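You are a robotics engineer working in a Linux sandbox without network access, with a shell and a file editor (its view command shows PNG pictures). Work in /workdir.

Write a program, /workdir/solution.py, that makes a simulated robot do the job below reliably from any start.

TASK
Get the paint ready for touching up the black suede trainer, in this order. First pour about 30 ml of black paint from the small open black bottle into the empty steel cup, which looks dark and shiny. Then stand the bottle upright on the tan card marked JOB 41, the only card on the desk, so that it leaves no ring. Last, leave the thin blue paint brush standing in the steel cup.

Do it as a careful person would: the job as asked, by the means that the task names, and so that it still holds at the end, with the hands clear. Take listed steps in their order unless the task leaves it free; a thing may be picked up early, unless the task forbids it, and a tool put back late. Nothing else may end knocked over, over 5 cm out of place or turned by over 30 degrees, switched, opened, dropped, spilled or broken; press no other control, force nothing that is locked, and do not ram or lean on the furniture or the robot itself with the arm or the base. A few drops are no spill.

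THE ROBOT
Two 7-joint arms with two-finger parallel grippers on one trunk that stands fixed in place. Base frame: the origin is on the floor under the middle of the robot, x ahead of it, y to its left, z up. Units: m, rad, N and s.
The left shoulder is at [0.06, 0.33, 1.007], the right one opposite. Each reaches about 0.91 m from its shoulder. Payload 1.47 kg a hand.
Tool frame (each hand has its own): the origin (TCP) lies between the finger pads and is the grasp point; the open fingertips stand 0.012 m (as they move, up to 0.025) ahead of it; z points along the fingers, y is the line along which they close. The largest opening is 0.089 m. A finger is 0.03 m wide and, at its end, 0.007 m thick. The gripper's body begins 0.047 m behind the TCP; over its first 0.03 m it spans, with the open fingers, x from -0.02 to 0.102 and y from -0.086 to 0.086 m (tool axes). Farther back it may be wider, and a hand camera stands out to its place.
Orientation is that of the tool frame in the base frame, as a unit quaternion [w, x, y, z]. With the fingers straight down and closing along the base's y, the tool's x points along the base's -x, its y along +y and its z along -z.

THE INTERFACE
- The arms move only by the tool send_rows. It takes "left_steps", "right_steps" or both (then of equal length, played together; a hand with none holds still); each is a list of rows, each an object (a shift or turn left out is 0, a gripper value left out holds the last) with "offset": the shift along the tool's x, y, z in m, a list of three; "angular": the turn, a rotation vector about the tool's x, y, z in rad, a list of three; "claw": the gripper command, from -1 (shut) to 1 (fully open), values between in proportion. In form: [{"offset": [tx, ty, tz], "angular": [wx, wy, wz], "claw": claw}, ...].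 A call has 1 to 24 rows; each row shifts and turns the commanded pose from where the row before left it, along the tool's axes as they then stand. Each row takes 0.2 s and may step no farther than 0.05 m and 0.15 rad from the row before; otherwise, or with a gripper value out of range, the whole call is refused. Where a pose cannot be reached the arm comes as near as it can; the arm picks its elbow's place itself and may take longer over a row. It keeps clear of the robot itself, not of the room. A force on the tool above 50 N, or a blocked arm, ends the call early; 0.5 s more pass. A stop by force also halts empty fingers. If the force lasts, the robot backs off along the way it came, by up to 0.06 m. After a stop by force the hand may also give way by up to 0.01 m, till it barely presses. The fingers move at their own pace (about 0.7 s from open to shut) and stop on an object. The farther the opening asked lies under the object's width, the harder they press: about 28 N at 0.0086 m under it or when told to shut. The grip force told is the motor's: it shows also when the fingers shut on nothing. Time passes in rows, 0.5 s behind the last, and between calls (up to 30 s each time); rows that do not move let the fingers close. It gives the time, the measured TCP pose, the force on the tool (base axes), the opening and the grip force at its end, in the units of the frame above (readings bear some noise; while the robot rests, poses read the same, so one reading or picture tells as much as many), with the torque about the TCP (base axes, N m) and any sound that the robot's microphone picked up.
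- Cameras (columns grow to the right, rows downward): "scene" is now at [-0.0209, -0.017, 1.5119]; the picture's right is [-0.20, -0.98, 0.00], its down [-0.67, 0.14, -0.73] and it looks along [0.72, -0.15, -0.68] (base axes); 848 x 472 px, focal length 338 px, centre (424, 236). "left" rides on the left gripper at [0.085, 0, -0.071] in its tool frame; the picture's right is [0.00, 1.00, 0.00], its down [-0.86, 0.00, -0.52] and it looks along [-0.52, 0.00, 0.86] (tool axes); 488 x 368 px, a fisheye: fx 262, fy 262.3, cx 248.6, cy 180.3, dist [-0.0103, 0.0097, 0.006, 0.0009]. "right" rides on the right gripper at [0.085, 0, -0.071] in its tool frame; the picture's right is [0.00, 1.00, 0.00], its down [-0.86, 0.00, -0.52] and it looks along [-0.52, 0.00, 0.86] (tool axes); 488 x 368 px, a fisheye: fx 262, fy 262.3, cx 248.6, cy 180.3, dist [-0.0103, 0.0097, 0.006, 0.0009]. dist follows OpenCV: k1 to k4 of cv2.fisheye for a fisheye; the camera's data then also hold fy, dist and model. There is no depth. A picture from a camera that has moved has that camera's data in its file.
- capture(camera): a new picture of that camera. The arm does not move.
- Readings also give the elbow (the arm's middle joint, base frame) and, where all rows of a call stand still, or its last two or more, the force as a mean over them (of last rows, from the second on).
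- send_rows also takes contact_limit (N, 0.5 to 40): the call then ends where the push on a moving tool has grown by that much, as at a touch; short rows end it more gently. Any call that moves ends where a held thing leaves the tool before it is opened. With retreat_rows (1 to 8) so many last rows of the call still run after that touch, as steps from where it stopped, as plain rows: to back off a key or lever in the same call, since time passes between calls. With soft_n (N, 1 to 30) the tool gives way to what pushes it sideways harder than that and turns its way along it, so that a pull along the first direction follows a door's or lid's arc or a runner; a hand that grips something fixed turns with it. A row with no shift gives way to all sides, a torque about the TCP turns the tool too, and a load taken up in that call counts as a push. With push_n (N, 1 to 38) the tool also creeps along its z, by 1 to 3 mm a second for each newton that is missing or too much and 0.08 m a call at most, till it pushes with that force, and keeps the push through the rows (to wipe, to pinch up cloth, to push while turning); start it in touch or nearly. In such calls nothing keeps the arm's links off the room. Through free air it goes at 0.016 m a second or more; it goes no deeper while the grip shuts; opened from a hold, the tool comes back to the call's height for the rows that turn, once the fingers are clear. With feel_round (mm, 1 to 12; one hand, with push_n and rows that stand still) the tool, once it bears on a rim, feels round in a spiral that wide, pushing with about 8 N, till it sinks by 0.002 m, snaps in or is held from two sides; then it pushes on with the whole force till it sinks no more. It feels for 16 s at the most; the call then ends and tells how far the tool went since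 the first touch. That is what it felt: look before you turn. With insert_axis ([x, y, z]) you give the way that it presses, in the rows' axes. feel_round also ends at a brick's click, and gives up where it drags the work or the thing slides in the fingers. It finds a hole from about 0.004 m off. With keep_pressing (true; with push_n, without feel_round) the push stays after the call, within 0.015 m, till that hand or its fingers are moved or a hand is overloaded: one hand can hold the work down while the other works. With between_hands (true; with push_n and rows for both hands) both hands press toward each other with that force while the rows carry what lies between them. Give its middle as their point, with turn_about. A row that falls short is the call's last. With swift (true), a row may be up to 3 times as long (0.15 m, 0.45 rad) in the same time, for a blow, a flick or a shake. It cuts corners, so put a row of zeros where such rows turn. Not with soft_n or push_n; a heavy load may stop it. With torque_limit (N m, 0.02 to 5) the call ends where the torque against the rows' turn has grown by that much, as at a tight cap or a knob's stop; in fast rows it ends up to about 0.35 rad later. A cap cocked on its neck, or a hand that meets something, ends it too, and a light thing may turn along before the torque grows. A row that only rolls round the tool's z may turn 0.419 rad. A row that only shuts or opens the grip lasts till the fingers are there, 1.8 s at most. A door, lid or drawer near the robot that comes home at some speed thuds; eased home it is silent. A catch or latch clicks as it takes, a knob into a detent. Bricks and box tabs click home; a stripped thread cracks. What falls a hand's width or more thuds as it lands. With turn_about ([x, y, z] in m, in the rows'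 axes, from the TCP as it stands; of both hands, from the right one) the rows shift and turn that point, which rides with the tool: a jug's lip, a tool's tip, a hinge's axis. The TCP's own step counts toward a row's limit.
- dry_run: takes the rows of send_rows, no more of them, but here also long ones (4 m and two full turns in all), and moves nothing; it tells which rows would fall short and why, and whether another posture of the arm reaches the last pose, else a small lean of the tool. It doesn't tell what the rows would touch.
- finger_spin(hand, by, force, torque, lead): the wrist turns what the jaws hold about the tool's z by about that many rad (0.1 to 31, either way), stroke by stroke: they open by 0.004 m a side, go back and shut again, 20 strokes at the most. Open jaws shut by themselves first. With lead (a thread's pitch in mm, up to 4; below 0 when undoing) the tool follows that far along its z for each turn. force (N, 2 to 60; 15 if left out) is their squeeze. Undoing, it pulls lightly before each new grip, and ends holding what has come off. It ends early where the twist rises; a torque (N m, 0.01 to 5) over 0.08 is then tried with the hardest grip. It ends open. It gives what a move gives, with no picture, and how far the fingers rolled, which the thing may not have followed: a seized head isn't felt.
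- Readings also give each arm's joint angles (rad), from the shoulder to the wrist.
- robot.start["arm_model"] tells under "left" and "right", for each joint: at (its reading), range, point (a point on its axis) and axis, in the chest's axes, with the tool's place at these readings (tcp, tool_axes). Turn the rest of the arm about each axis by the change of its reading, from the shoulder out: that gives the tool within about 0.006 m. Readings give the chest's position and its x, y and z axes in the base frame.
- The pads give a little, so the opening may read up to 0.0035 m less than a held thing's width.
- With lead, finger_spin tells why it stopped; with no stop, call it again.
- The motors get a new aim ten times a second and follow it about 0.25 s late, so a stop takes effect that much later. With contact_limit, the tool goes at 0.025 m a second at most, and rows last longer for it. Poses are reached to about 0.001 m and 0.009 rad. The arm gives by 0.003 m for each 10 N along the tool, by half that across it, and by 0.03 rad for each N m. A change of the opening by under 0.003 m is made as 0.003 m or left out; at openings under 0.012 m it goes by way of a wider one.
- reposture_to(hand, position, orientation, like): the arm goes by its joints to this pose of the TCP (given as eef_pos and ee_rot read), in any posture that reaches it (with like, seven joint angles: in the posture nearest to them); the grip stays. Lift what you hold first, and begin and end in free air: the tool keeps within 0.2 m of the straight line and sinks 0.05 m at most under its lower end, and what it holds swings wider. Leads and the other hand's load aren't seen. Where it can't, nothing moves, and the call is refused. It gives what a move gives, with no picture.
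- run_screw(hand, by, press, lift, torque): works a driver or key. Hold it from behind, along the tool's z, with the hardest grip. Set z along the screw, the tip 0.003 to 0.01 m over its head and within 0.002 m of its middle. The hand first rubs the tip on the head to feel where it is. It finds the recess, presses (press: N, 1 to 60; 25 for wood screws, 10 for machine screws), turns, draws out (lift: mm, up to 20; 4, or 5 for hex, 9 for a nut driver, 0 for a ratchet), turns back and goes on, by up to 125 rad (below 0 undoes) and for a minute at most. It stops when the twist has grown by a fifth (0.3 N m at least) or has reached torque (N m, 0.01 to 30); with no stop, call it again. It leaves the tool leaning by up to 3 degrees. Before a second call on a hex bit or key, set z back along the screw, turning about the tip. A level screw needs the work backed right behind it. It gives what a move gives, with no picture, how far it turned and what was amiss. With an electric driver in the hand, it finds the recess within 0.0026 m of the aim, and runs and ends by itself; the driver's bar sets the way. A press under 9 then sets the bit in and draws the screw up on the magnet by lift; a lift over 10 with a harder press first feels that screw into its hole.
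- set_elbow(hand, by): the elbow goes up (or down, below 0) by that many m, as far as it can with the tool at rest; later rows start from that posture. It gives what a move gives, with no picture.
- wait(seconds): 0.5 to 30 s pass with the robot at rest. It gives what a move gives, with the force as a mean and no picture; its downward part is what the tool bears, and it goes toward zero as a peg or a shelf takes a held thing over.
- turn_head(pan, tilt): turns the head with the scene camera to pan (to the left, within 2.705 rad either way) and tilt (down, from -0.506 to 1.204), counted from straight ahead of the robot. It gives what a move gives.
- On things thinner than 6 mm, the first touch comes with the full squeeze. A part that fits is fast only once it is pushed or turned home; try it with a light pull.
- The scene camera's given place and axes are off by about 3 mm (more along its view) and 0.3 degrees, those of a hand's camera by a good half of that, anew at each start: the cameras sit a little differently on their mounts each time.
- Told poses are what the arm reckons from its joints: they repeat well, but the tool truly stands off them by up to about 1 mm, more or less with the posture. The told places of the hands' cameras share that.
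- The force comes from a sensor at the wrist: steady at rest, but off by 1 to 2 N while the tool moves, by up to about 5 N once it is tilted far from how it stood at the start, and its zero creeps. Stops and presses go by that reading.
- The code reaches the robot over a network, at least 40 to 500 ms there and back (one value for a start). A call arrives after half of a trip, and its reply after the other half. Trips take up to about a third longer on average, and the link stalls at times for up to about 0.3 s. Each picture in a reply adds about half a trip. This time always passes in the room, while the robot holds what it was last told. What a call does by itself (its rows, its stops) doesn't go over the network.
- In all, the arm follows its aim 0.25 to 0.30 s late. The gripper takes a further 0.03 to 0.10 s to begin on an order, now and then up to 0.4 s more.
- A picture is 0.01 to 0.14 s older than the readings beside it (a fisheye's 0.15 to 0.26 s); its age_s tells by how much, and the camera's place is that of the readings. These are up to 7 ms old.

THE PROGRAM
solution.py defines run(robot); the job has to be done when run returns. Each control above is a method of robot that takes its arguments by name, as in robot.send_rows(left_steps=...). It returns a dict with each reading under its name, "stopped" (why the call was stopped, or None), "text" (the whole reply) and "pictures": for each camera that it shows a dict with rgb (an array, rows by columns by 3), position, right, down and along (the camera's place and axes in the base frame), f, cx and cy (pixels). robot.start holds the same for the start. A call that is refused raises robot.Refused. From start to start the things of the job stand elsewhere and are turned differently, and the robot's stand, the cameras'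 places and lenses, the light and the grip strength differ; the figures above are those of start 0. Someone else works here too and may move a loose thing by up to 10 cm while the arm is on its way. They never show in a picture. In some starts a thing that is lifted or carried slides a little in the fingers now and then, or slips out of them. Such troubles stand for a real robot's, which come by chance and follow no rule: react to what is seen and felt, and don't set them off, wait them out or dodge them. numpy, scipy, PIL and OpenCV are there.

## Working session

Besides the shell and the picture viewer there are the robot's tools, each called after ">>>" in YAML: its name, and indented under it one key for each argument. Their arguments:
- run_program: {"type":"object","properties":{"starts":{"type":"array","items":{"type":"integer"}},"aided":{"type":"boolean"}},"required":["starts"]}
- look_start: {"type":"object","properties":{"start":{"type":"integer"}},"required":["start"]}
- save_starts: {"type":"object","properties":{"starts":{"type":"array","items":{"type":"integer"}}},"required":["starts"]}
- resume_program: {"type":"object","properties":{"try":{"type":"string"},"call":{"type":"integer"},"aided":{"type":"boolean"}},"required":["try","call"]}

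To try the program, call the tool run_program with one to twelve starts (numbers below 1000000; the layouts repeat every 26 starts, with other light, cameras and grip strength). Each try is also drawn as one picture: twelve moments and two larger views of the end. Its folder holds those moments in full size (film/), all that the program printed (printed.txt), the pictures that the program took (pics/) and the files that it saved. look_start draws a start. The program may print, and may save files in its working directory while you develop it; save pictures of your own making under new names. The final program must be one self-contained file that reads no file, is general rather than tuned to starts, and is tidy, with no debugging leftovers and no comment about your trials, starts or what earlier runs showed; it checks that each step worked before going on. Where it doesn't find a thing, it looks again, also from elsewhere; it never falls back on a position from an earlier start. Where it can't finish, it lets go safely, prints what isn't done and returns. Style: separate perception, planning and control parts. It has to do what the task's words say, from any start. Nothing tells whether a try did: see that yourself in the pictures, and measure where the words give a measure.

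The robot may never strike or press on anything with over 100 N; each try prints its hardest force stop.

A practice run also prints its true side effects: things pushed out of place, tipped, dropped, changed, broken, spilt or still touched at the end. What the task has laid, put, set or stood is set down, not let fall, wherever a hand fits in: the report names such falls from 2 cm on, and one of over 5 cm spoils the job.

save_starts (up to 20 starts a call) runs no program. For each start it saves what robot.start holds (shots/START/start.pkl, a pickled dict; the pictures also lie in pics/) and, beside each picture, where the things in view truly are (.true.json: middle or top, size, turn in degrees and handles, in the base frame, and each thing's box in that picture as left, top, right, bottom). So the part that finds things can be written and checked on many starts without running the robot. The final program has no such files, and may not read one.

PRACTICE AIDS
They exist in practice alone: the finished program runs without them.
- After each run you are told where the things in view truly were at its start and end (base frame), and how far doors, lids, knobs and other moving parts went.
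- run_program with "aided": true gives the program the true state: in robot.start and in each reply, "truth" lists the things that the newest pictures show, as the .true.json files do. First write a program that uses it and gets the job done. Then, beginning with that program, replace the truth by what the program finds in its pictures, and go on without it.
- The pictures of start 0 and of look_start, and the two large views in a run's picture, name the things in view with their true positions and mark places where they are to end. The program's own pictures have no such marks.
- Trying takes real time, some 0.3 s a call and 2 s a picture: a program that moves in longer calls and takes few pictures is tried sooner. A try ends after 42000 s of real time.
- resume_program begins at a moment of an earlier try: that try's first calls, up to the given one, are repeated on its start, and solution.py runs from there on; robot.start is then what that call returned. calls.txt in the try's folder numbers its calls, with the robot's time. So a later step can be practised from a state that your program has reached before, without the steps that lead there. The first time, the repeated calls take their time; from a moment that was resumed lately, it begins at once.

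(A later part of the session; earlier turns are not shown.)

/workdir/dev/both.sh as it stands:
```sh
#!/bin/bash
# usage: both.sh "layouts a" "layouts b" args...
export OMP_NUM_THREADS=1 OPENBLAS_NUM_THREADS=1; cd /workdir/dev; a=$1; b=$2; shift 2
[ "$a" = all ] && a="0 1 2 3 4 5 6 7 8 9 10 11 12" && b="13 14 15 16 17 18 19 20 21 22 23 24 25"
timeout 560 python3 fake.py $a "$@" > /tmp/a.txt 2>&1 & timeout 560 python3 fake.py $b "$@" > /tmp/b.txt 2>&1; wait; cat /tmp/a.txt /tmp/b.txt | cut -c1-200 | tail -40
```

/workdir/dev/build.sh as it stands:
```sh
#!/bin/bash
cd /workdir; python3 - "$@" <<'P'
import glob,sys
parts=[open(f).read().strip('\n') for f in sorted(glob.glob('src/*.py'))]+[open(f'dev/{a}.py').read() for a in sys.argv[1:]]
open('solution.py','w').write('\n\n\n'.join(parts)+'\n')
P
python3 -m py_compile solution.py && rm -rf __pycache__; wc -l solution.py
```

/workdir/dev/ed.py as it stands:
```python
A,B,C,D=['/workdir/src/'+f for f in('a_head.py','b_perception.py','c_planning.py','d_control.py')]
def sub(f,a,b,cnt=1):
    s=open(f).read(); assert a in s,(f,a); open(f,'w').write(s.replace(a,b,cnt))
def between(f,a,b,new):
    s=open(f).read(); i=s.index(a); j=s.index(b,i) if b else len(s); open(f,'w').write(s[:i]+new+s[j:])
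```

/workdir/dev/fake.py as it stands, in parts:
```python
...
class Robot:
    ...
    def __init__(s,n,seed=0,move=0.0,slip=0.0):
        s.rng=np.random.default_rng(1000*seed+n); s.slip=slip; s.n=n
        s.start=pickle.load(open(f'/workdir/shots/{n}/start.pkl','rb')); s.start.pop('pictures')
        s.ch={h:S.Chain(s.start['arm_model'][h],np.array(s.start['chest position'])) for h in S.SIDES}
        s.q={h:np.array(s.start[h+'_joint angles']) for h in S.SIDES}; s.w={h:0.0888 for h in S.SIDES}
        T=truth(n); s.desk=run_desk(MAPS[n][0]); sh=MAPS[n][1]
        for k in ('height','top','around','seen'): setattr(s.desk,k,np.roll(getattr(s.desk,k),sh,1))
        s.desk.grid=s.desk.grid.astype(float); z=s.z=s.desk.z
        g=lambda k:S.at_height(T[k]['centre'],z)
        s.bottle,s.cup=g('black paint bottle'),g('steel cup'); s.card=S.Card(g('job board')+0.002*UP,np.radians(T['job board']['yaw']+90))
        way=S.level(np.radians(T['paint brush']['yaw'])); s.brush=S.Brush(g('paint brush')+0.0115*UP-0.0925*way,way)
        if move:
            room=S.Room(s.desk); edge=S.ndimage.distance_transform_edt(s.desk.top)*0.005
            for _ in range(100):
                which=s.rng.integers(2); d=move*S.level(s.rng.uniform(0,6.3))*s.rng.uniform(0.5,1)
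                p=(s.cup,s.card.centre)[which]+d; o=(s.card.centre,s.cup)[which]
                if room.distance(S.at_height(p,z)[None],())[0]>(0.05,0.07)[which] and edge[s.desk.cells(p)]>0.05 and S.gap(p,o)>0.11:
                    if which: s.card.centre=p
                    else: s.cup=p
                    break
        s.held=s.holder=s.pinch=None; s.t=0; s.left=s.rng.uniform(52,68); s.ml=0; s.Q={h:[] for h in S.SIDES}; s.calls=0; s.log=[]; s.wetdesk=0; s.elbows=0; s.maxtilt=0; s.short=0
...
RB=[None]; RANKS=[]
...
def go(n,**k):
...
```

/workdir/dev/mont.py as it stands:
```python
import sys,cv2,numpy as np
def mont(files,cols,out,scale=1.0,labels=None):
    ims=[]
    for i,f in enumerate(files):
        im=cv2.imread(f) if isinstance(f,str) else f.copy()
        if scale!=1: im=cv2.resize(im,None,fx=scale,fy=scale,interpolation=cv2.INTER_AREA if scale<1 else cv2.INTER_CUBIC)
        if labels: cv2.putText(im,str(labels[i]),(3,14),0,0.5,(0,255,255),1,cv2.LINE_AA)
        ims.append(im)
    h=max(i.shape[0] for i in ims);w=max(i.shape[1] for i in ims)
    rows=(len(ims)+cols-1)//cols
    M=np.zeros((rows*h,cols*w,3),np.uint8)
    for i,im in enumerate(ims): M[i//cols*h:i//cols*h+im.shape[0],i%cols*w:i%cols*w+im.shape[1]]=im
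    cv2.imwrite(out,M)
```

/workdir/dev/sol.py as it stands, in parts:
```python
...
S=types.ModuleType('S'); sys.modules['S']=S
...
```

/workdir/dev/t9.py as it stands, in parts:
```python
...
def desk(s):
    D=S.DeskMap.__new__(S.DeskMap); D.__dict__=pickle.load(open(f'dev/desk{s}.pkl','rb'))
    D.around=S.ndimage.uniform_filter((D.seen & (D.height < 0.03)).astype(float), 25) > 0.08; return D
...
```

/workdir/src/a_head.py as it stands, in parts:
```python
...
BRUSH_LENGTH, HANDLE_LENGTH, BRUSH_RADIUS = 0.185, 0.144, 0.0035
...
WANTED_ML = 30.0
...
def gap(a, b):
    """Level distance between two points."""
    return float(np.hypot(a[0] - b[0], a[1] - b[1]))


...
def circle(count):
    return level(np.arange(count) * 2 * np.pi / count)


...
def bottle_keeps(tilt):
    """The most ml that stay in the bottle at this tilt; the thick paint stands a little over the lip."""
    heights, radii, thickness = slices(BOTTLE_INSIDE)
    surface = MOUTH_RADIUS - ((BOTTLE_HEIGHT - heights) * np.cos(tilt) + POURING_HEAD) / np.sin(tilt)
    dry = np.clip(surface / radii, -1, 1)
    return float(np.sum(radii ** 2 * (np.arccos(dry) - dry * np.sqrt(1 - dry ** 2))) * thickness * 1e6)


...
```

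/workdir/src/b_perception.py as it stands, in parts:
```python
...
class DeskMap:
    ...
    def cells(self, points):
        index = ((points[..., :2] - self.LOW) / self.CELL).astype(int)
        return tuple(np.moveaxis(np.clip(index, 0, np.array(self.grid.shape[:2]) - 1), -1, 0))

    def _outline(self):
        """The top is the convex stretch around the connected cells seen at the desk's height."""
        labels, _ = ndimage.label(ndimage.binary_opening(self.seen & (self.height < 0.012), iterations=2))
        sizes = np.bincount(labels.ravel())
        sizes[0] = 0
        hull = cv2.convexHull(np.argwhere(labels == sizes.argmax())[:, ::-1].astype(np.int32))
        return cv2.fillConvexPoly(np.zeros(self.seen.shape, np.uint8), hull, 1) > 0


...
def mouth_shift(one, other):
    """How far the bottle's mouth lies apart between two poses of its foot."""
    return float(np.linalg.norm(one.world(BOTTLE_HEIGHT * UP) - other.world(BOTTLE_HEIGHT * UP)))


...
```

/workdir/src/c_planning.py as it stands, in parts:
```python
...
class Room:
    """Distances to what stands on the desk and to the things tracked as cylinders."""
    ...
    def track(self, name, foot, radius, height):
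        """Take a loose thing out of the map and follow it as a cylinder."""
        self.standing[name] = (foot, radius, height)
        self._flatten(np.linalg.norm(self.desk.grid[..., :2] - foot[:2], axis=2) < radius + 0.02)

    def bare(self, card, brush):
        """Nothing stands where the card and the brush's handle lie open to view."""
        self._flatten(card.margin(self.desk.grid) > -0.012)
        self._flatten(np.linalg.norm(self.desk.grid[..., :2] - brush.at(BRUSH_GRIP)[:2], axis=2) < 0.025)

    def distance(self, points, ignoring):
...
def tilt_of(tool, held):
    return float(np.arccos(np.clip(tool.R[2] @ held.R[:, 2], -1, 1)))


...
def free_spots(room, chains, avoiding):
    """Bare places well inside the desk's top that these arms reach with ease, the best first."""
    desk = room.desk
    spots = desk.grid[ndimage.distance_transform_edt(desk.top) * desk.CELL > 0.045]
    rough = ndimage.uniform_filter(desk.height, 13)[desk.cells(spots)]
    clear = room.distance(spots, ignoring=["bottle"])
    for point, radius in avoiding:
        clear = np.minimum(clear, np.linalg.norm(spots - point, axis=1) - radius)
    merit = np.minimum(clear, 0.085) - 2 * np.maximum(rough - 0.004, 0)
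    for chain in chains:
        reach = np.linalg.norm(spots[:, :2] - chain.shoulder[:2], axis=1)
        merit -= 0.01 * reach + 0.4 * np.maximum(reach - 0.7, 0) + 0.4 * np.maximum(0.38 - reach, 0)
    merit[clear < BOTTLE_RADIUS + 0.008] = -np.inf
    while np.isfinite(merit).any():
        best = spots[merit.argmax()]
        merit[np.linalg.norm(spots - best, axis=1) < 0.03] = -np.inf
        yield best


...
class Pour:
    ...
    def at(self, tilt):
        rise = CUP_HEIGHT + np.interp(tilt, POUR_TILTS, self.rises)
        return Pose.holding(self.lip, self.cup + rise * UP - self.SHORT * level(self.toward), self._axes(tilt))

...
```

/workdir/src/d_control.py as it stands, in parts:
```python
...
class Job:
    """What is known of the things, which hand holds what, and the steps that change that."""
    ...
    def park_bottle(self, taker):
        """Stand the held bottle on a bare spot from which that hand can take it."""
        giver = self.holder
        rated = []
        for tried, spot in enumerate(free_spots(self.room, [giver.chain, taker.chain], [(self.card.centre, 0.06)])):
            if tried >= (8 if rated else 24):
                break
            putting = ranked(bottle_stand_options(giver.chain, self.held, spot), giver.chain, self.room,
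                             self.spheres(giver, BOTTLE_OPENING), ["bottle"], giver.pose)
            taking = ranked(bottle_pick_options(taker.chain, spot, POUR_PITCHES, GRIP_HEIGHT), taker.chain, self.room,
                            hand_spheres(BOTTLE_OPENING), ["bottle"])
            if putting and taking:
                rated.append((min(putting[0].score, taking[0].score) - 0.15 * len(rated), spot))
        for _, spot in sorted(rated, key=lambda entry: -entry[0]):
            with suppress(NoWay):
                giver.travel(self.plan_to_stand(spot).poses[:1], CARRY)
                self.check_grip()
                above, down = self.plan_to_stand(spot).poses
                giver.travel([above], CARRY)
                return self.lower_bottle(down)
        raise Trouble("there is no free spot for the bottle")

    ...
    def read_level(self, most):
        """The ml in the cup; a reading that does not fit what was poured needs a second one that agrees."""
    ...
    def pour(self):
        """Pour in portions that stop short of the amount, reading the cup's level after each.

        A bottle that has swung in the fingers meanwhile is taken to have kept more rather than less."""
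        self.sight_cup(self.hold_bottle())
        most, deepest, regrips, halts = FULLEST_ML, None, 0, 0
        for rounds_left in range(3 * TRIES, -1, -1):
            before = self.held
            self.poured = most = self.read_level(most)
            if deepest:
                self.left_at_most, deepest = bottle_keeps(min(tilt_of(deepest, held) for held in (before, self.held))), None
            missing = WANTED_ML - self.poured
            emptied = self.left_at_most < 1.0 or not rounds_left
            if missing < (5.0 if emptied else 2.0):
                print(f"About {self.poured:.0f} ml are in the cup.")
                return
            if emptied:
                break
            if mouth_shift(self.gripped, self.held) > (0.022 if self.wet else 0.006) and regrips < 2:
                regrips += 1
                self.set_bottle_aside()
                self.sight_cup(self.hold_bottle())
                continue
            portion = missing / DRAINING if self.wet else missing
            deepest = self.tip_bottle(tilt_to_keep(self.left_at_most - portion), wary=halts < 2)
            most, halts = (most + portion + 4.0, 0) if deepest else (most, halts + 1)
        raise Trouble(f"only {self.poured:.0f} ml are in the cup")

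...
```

View /workdir/dev/m.png

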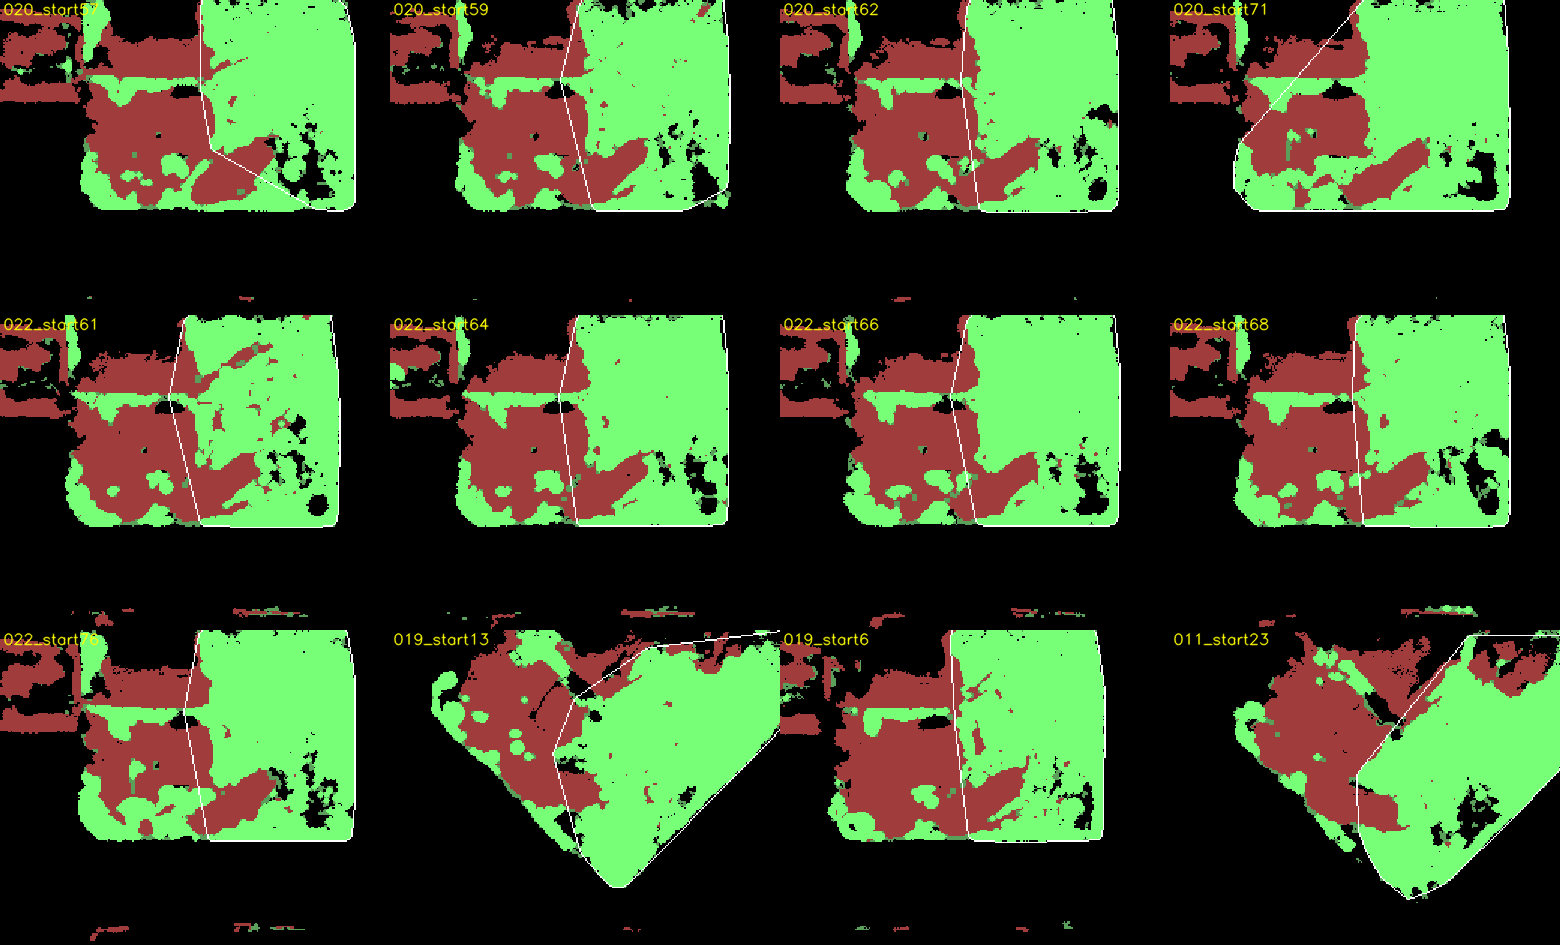

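```bash
cd /workdir/dev && cat > e7.py <<'E'
from ed import *
sub(B,'''        """The top is the convex stretch around the connected cells seen at the desk's height."""
        labels, _ = ndimage.label(ndimage.binary_opening(self.seen & (self.height < 0.012), iterations=2))
''','''        """The top is the convex stretch around the connected cells at the desk's height, blank patches included."""
        flat = ndimage.binary_fill_holes(self.seen) & (self.height < 0.012)
        labels, _ = ndimage.label(ndimage.binary_opening(flat, iterations=2))
''')
sub(C,'np.minimum(clear, 0.085) - 2 * np.maximum(rough - 0.004, 0)','np.minimum(clear, 0.085) - 5 * np.maximum(rough - 0.004, 0)')
sub(D,'''        for tried, spot in enumerate(free_spots(self.room, [giver.chain, taker.chain], [(self.card.centre, 0.06)])):
''','''        avoiding = [(self.card.centre, 0.06), (self.brush.at(BRUSH_LENGTH / 2), 0.11)]
        for tried, spot in enumerate(free_spots(self.room, [giver.chain, taker.chain], avoiding)):
''')
sub('/workdir/dev/fake.py',"s.desk.grid=s.desk.grid.astype(float);","s.desk.grid=s.desk.grid.astype(float); s.desk.top=s.desk._outline();")
E
python3 e7.py; cat > t50.py <<'E'
from fake import *
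from mont import mont
ims=[]; ns=[int(a) for a in sys.argv[1:]]
for n in ns:
    r=Robot(n); d=r.desk; room=S.Room(d); room.track('cup',r.cup,0.027,0.092); room.bare(r.card,r.brush)
    im=np.zeros(d.seen.shape+(3,),np.uint8); im[d.seen]=(60,60,160); im[d.seen&(d.height<0.012)]=(90,160,90); im[d.top&~S.ndimage.binary_erosion(d.top)]=(255,255,255)
    for k,sp in zip(range(24),S.free_spots(room,list(r.ch.values()),[(r.card.centre,0.06),(r.brush.at(0.09),0.11)])):
        i,j=d.cells(sp); im[i-1:i+1,j-1:j+1]=(0,255,255) if k<8 else (255,0,0)
    i,j=d.cells(r.cup); cv2.circle(im,(int(j),int(i)),5,(255,255,255))
    ims.append(np.ascontiguousarray(im[::-1,::-1][50:210,70:290]))
mont([cv2.resize(i,None,fx=1.7,fy=1.7,interpolation=cv2.INTER_NEAREST) for i in ims],4,'m.png',1.0,[str(n) for n in ns])
E
timeout 100 python3 t50.py 5 20 7 19 9 12 14 2 0 13 11 23; cd ..; dev/both.sh all all -l 0.6 -m 0.1 -s 2 | cut -c1-36,118-200 | awk '!/Done.* (2[89]|3[0-3]) t.* [0-9]\.[0-9]$/'
```

```text
 4 Done.     ml 25 t 679 cpu 29 el23.38..1.84 worst stand_on_c 1.2
 6 Not done: ml 32 t 483 cpu 35 el17.80..1.75 worst stand_on_c -9.0 WETDESK 4 the right hand has no clear way
15 Not done: ml 33 t 488 cpu 31 el20.43..1.75 worst stand_on_c -9.0 WETDESK 4 the right hand has no clear way
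18 Done.     ml 34 t 374 cpu 21 el16.66..1.75 worst pick_brush 1.4
22 Not done: ml 33 t 378 cpu 19 el10.51..1.75 worst stand_on_c -9.0 4 the right hand has no clear way
```

View /workdir/dev/m.png

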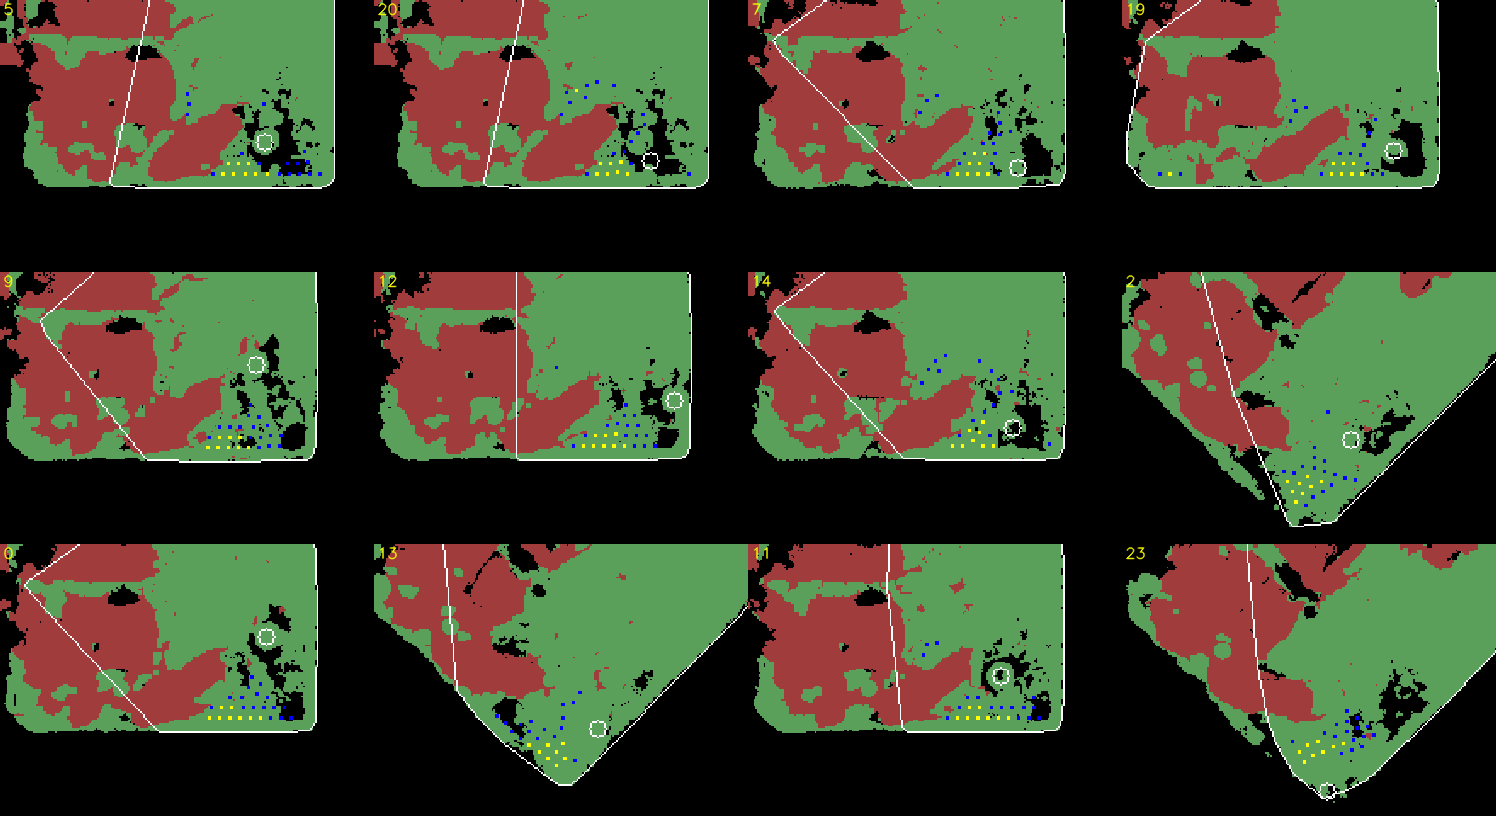

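```bash
cd /workdir/dev && cat > t49.py <<'E'
from fake import *
for n in (4,6,15,22):
    r=Robot(n,seed=2,move=0.1,slip=0.6); room=S.Room(r.desk)
    print(n,r.card.centre,'reach',round(S.gap(r.ch['right'].shoulder,r.card.centre),3),'clear',room.distance(r.card.centre[None],()),r.cup)
_rl=S.Job.read_level
def rl(self,most):
    ml=_rl(self,most); print('   gauge',round(ml,1),'left',round(self.left_at_most,1),'true',round(RB[0].left,1),'shift',round(S.mouth_shift(self.gripped,self.held),3),file=sys.stderr); return ml
S.Job.read_level=rl
go(4,seed=2,move=0.1,slip=0.6)
E
timeout 300 python3 t49.py
```

```text
4 [ 0.8642 -0.1635  0.7028] reach 0.821 clear [0.1235] [ 0.557  -0.474   0.7008]
6 [ 0.9627 -0.0823  0.698 ] reach 0.936 clear [0.1201] [ 0.551 -0.327  0.696]
15 [ 0.9351 -0.1479  0.7028] reach 0.894 clear [0.0901] [ 0.665  -0.359   0.7008]
22 [ 0.8662 -0.0074  0.698 ] reach 0.868 clear [0.0763] [ 0.706 -0.277  0.696]
 4 Done.     ml 25 t 679 cpu 28 el23 l: q2  0.58 q6  0.40 lim 0.23 sw  0.62..1.43 r: q2  0.46 q6  0.32 lim 0.32 sw  0.38..1.84 worst stand_on_c 1.2   gauge 0.0 left 70.0 true 62.6 shift 0.0
   gauge 0.0 left 70.0 true 62.6 shift 0.012
   gauge 0.0 left 70.0 true 62.6 shift 0.0
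   gauge 22.4 left 70.0 true 40.2 shift 0.001
   gauge 24.9 left 46.5 true 37.7 shift 0.006
   gauge 24.9 left 55.2 true 37.7 shift 0.006
   gauge 24.9 left 49.2 true 37.7 shift 0.013
   gauge 24.9 left 49.2 true 37.7 shift 0.013
   gauge 25.4 left 43.2 true 37.2 shift 0.016
   gauge 25.4 left 45.7 true 37.2 shift 0.024
   gauge 25.4 left 67.7 true 37.2 shift 0.0
   gauge 25.4 left 67.7 true 37.2 shift 0.004
   gauge 25.4 left 68.7 true 37.2 shift 0.004
```

```bash
cd /workdir/dev && cat > e7.py <<'E'
from ed import *
sub(D,'''            before = self.held
            self.poured = most = self.read_level(most)
            if deepest:
                self.left_at_most, deepest = bottle_keeps(min(tilt_of(deepest, held) for held in (before, self.held))), None
            missing = WANTED_ML - self.poured
''','''            before, most = self.held, self.read_level(most)
            kept = max(bottle_keeps(tilt_of(deepest, held)) for held in (before, self.held)) if deepest else np.inf
            self.left_at_most = min(self.left_at_most - (most - self.poured), kept)
            self.poured, missing, deepest = most, WANTED_ML - most, None
''')
E
python3 e7.py; cd ..; for s in 2 3; do dev/both.sh all all -l 0.8 -s $s > /tmp/o.txt; cut -c1-36,118-200 /tmp/o.txt | awk '!/Done.* (2[89]|3[0-3]) t.* -?[0-9]\.[0-9]$/'; cut -c16-18 /tmp/o.txt | tr -d '\n'; echo; done
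```

```text
 4 Done.     ml 31 t 719 cpu 31 el23.39..1.83 worst stand_on_c -9.0 2 the right hand has no clear way
11 Done.     ml 35 t 300 cpu 13 el 9.76..1.75 worst pick_brush 2.6
18 Done.     ml 35 t 378 cpu 20 el15.39..1.79 worst pick_brush 1.6
 29 32 31 32 31 31 31 30 31 33 33 35 33 32 30 32 31 31 35 32 32 31 33 33 31 31
 32 31 33 33 31 32 33 32 31 28 33 31 32 33 32 31 31 32 32 32 31 30 31 33 32 31
```

```bash
cd /workdir && rm -rf dev/src_026 && cp -r src dev/src_026 && dev/build.sh trace
```

```text
1780 solution.py
```

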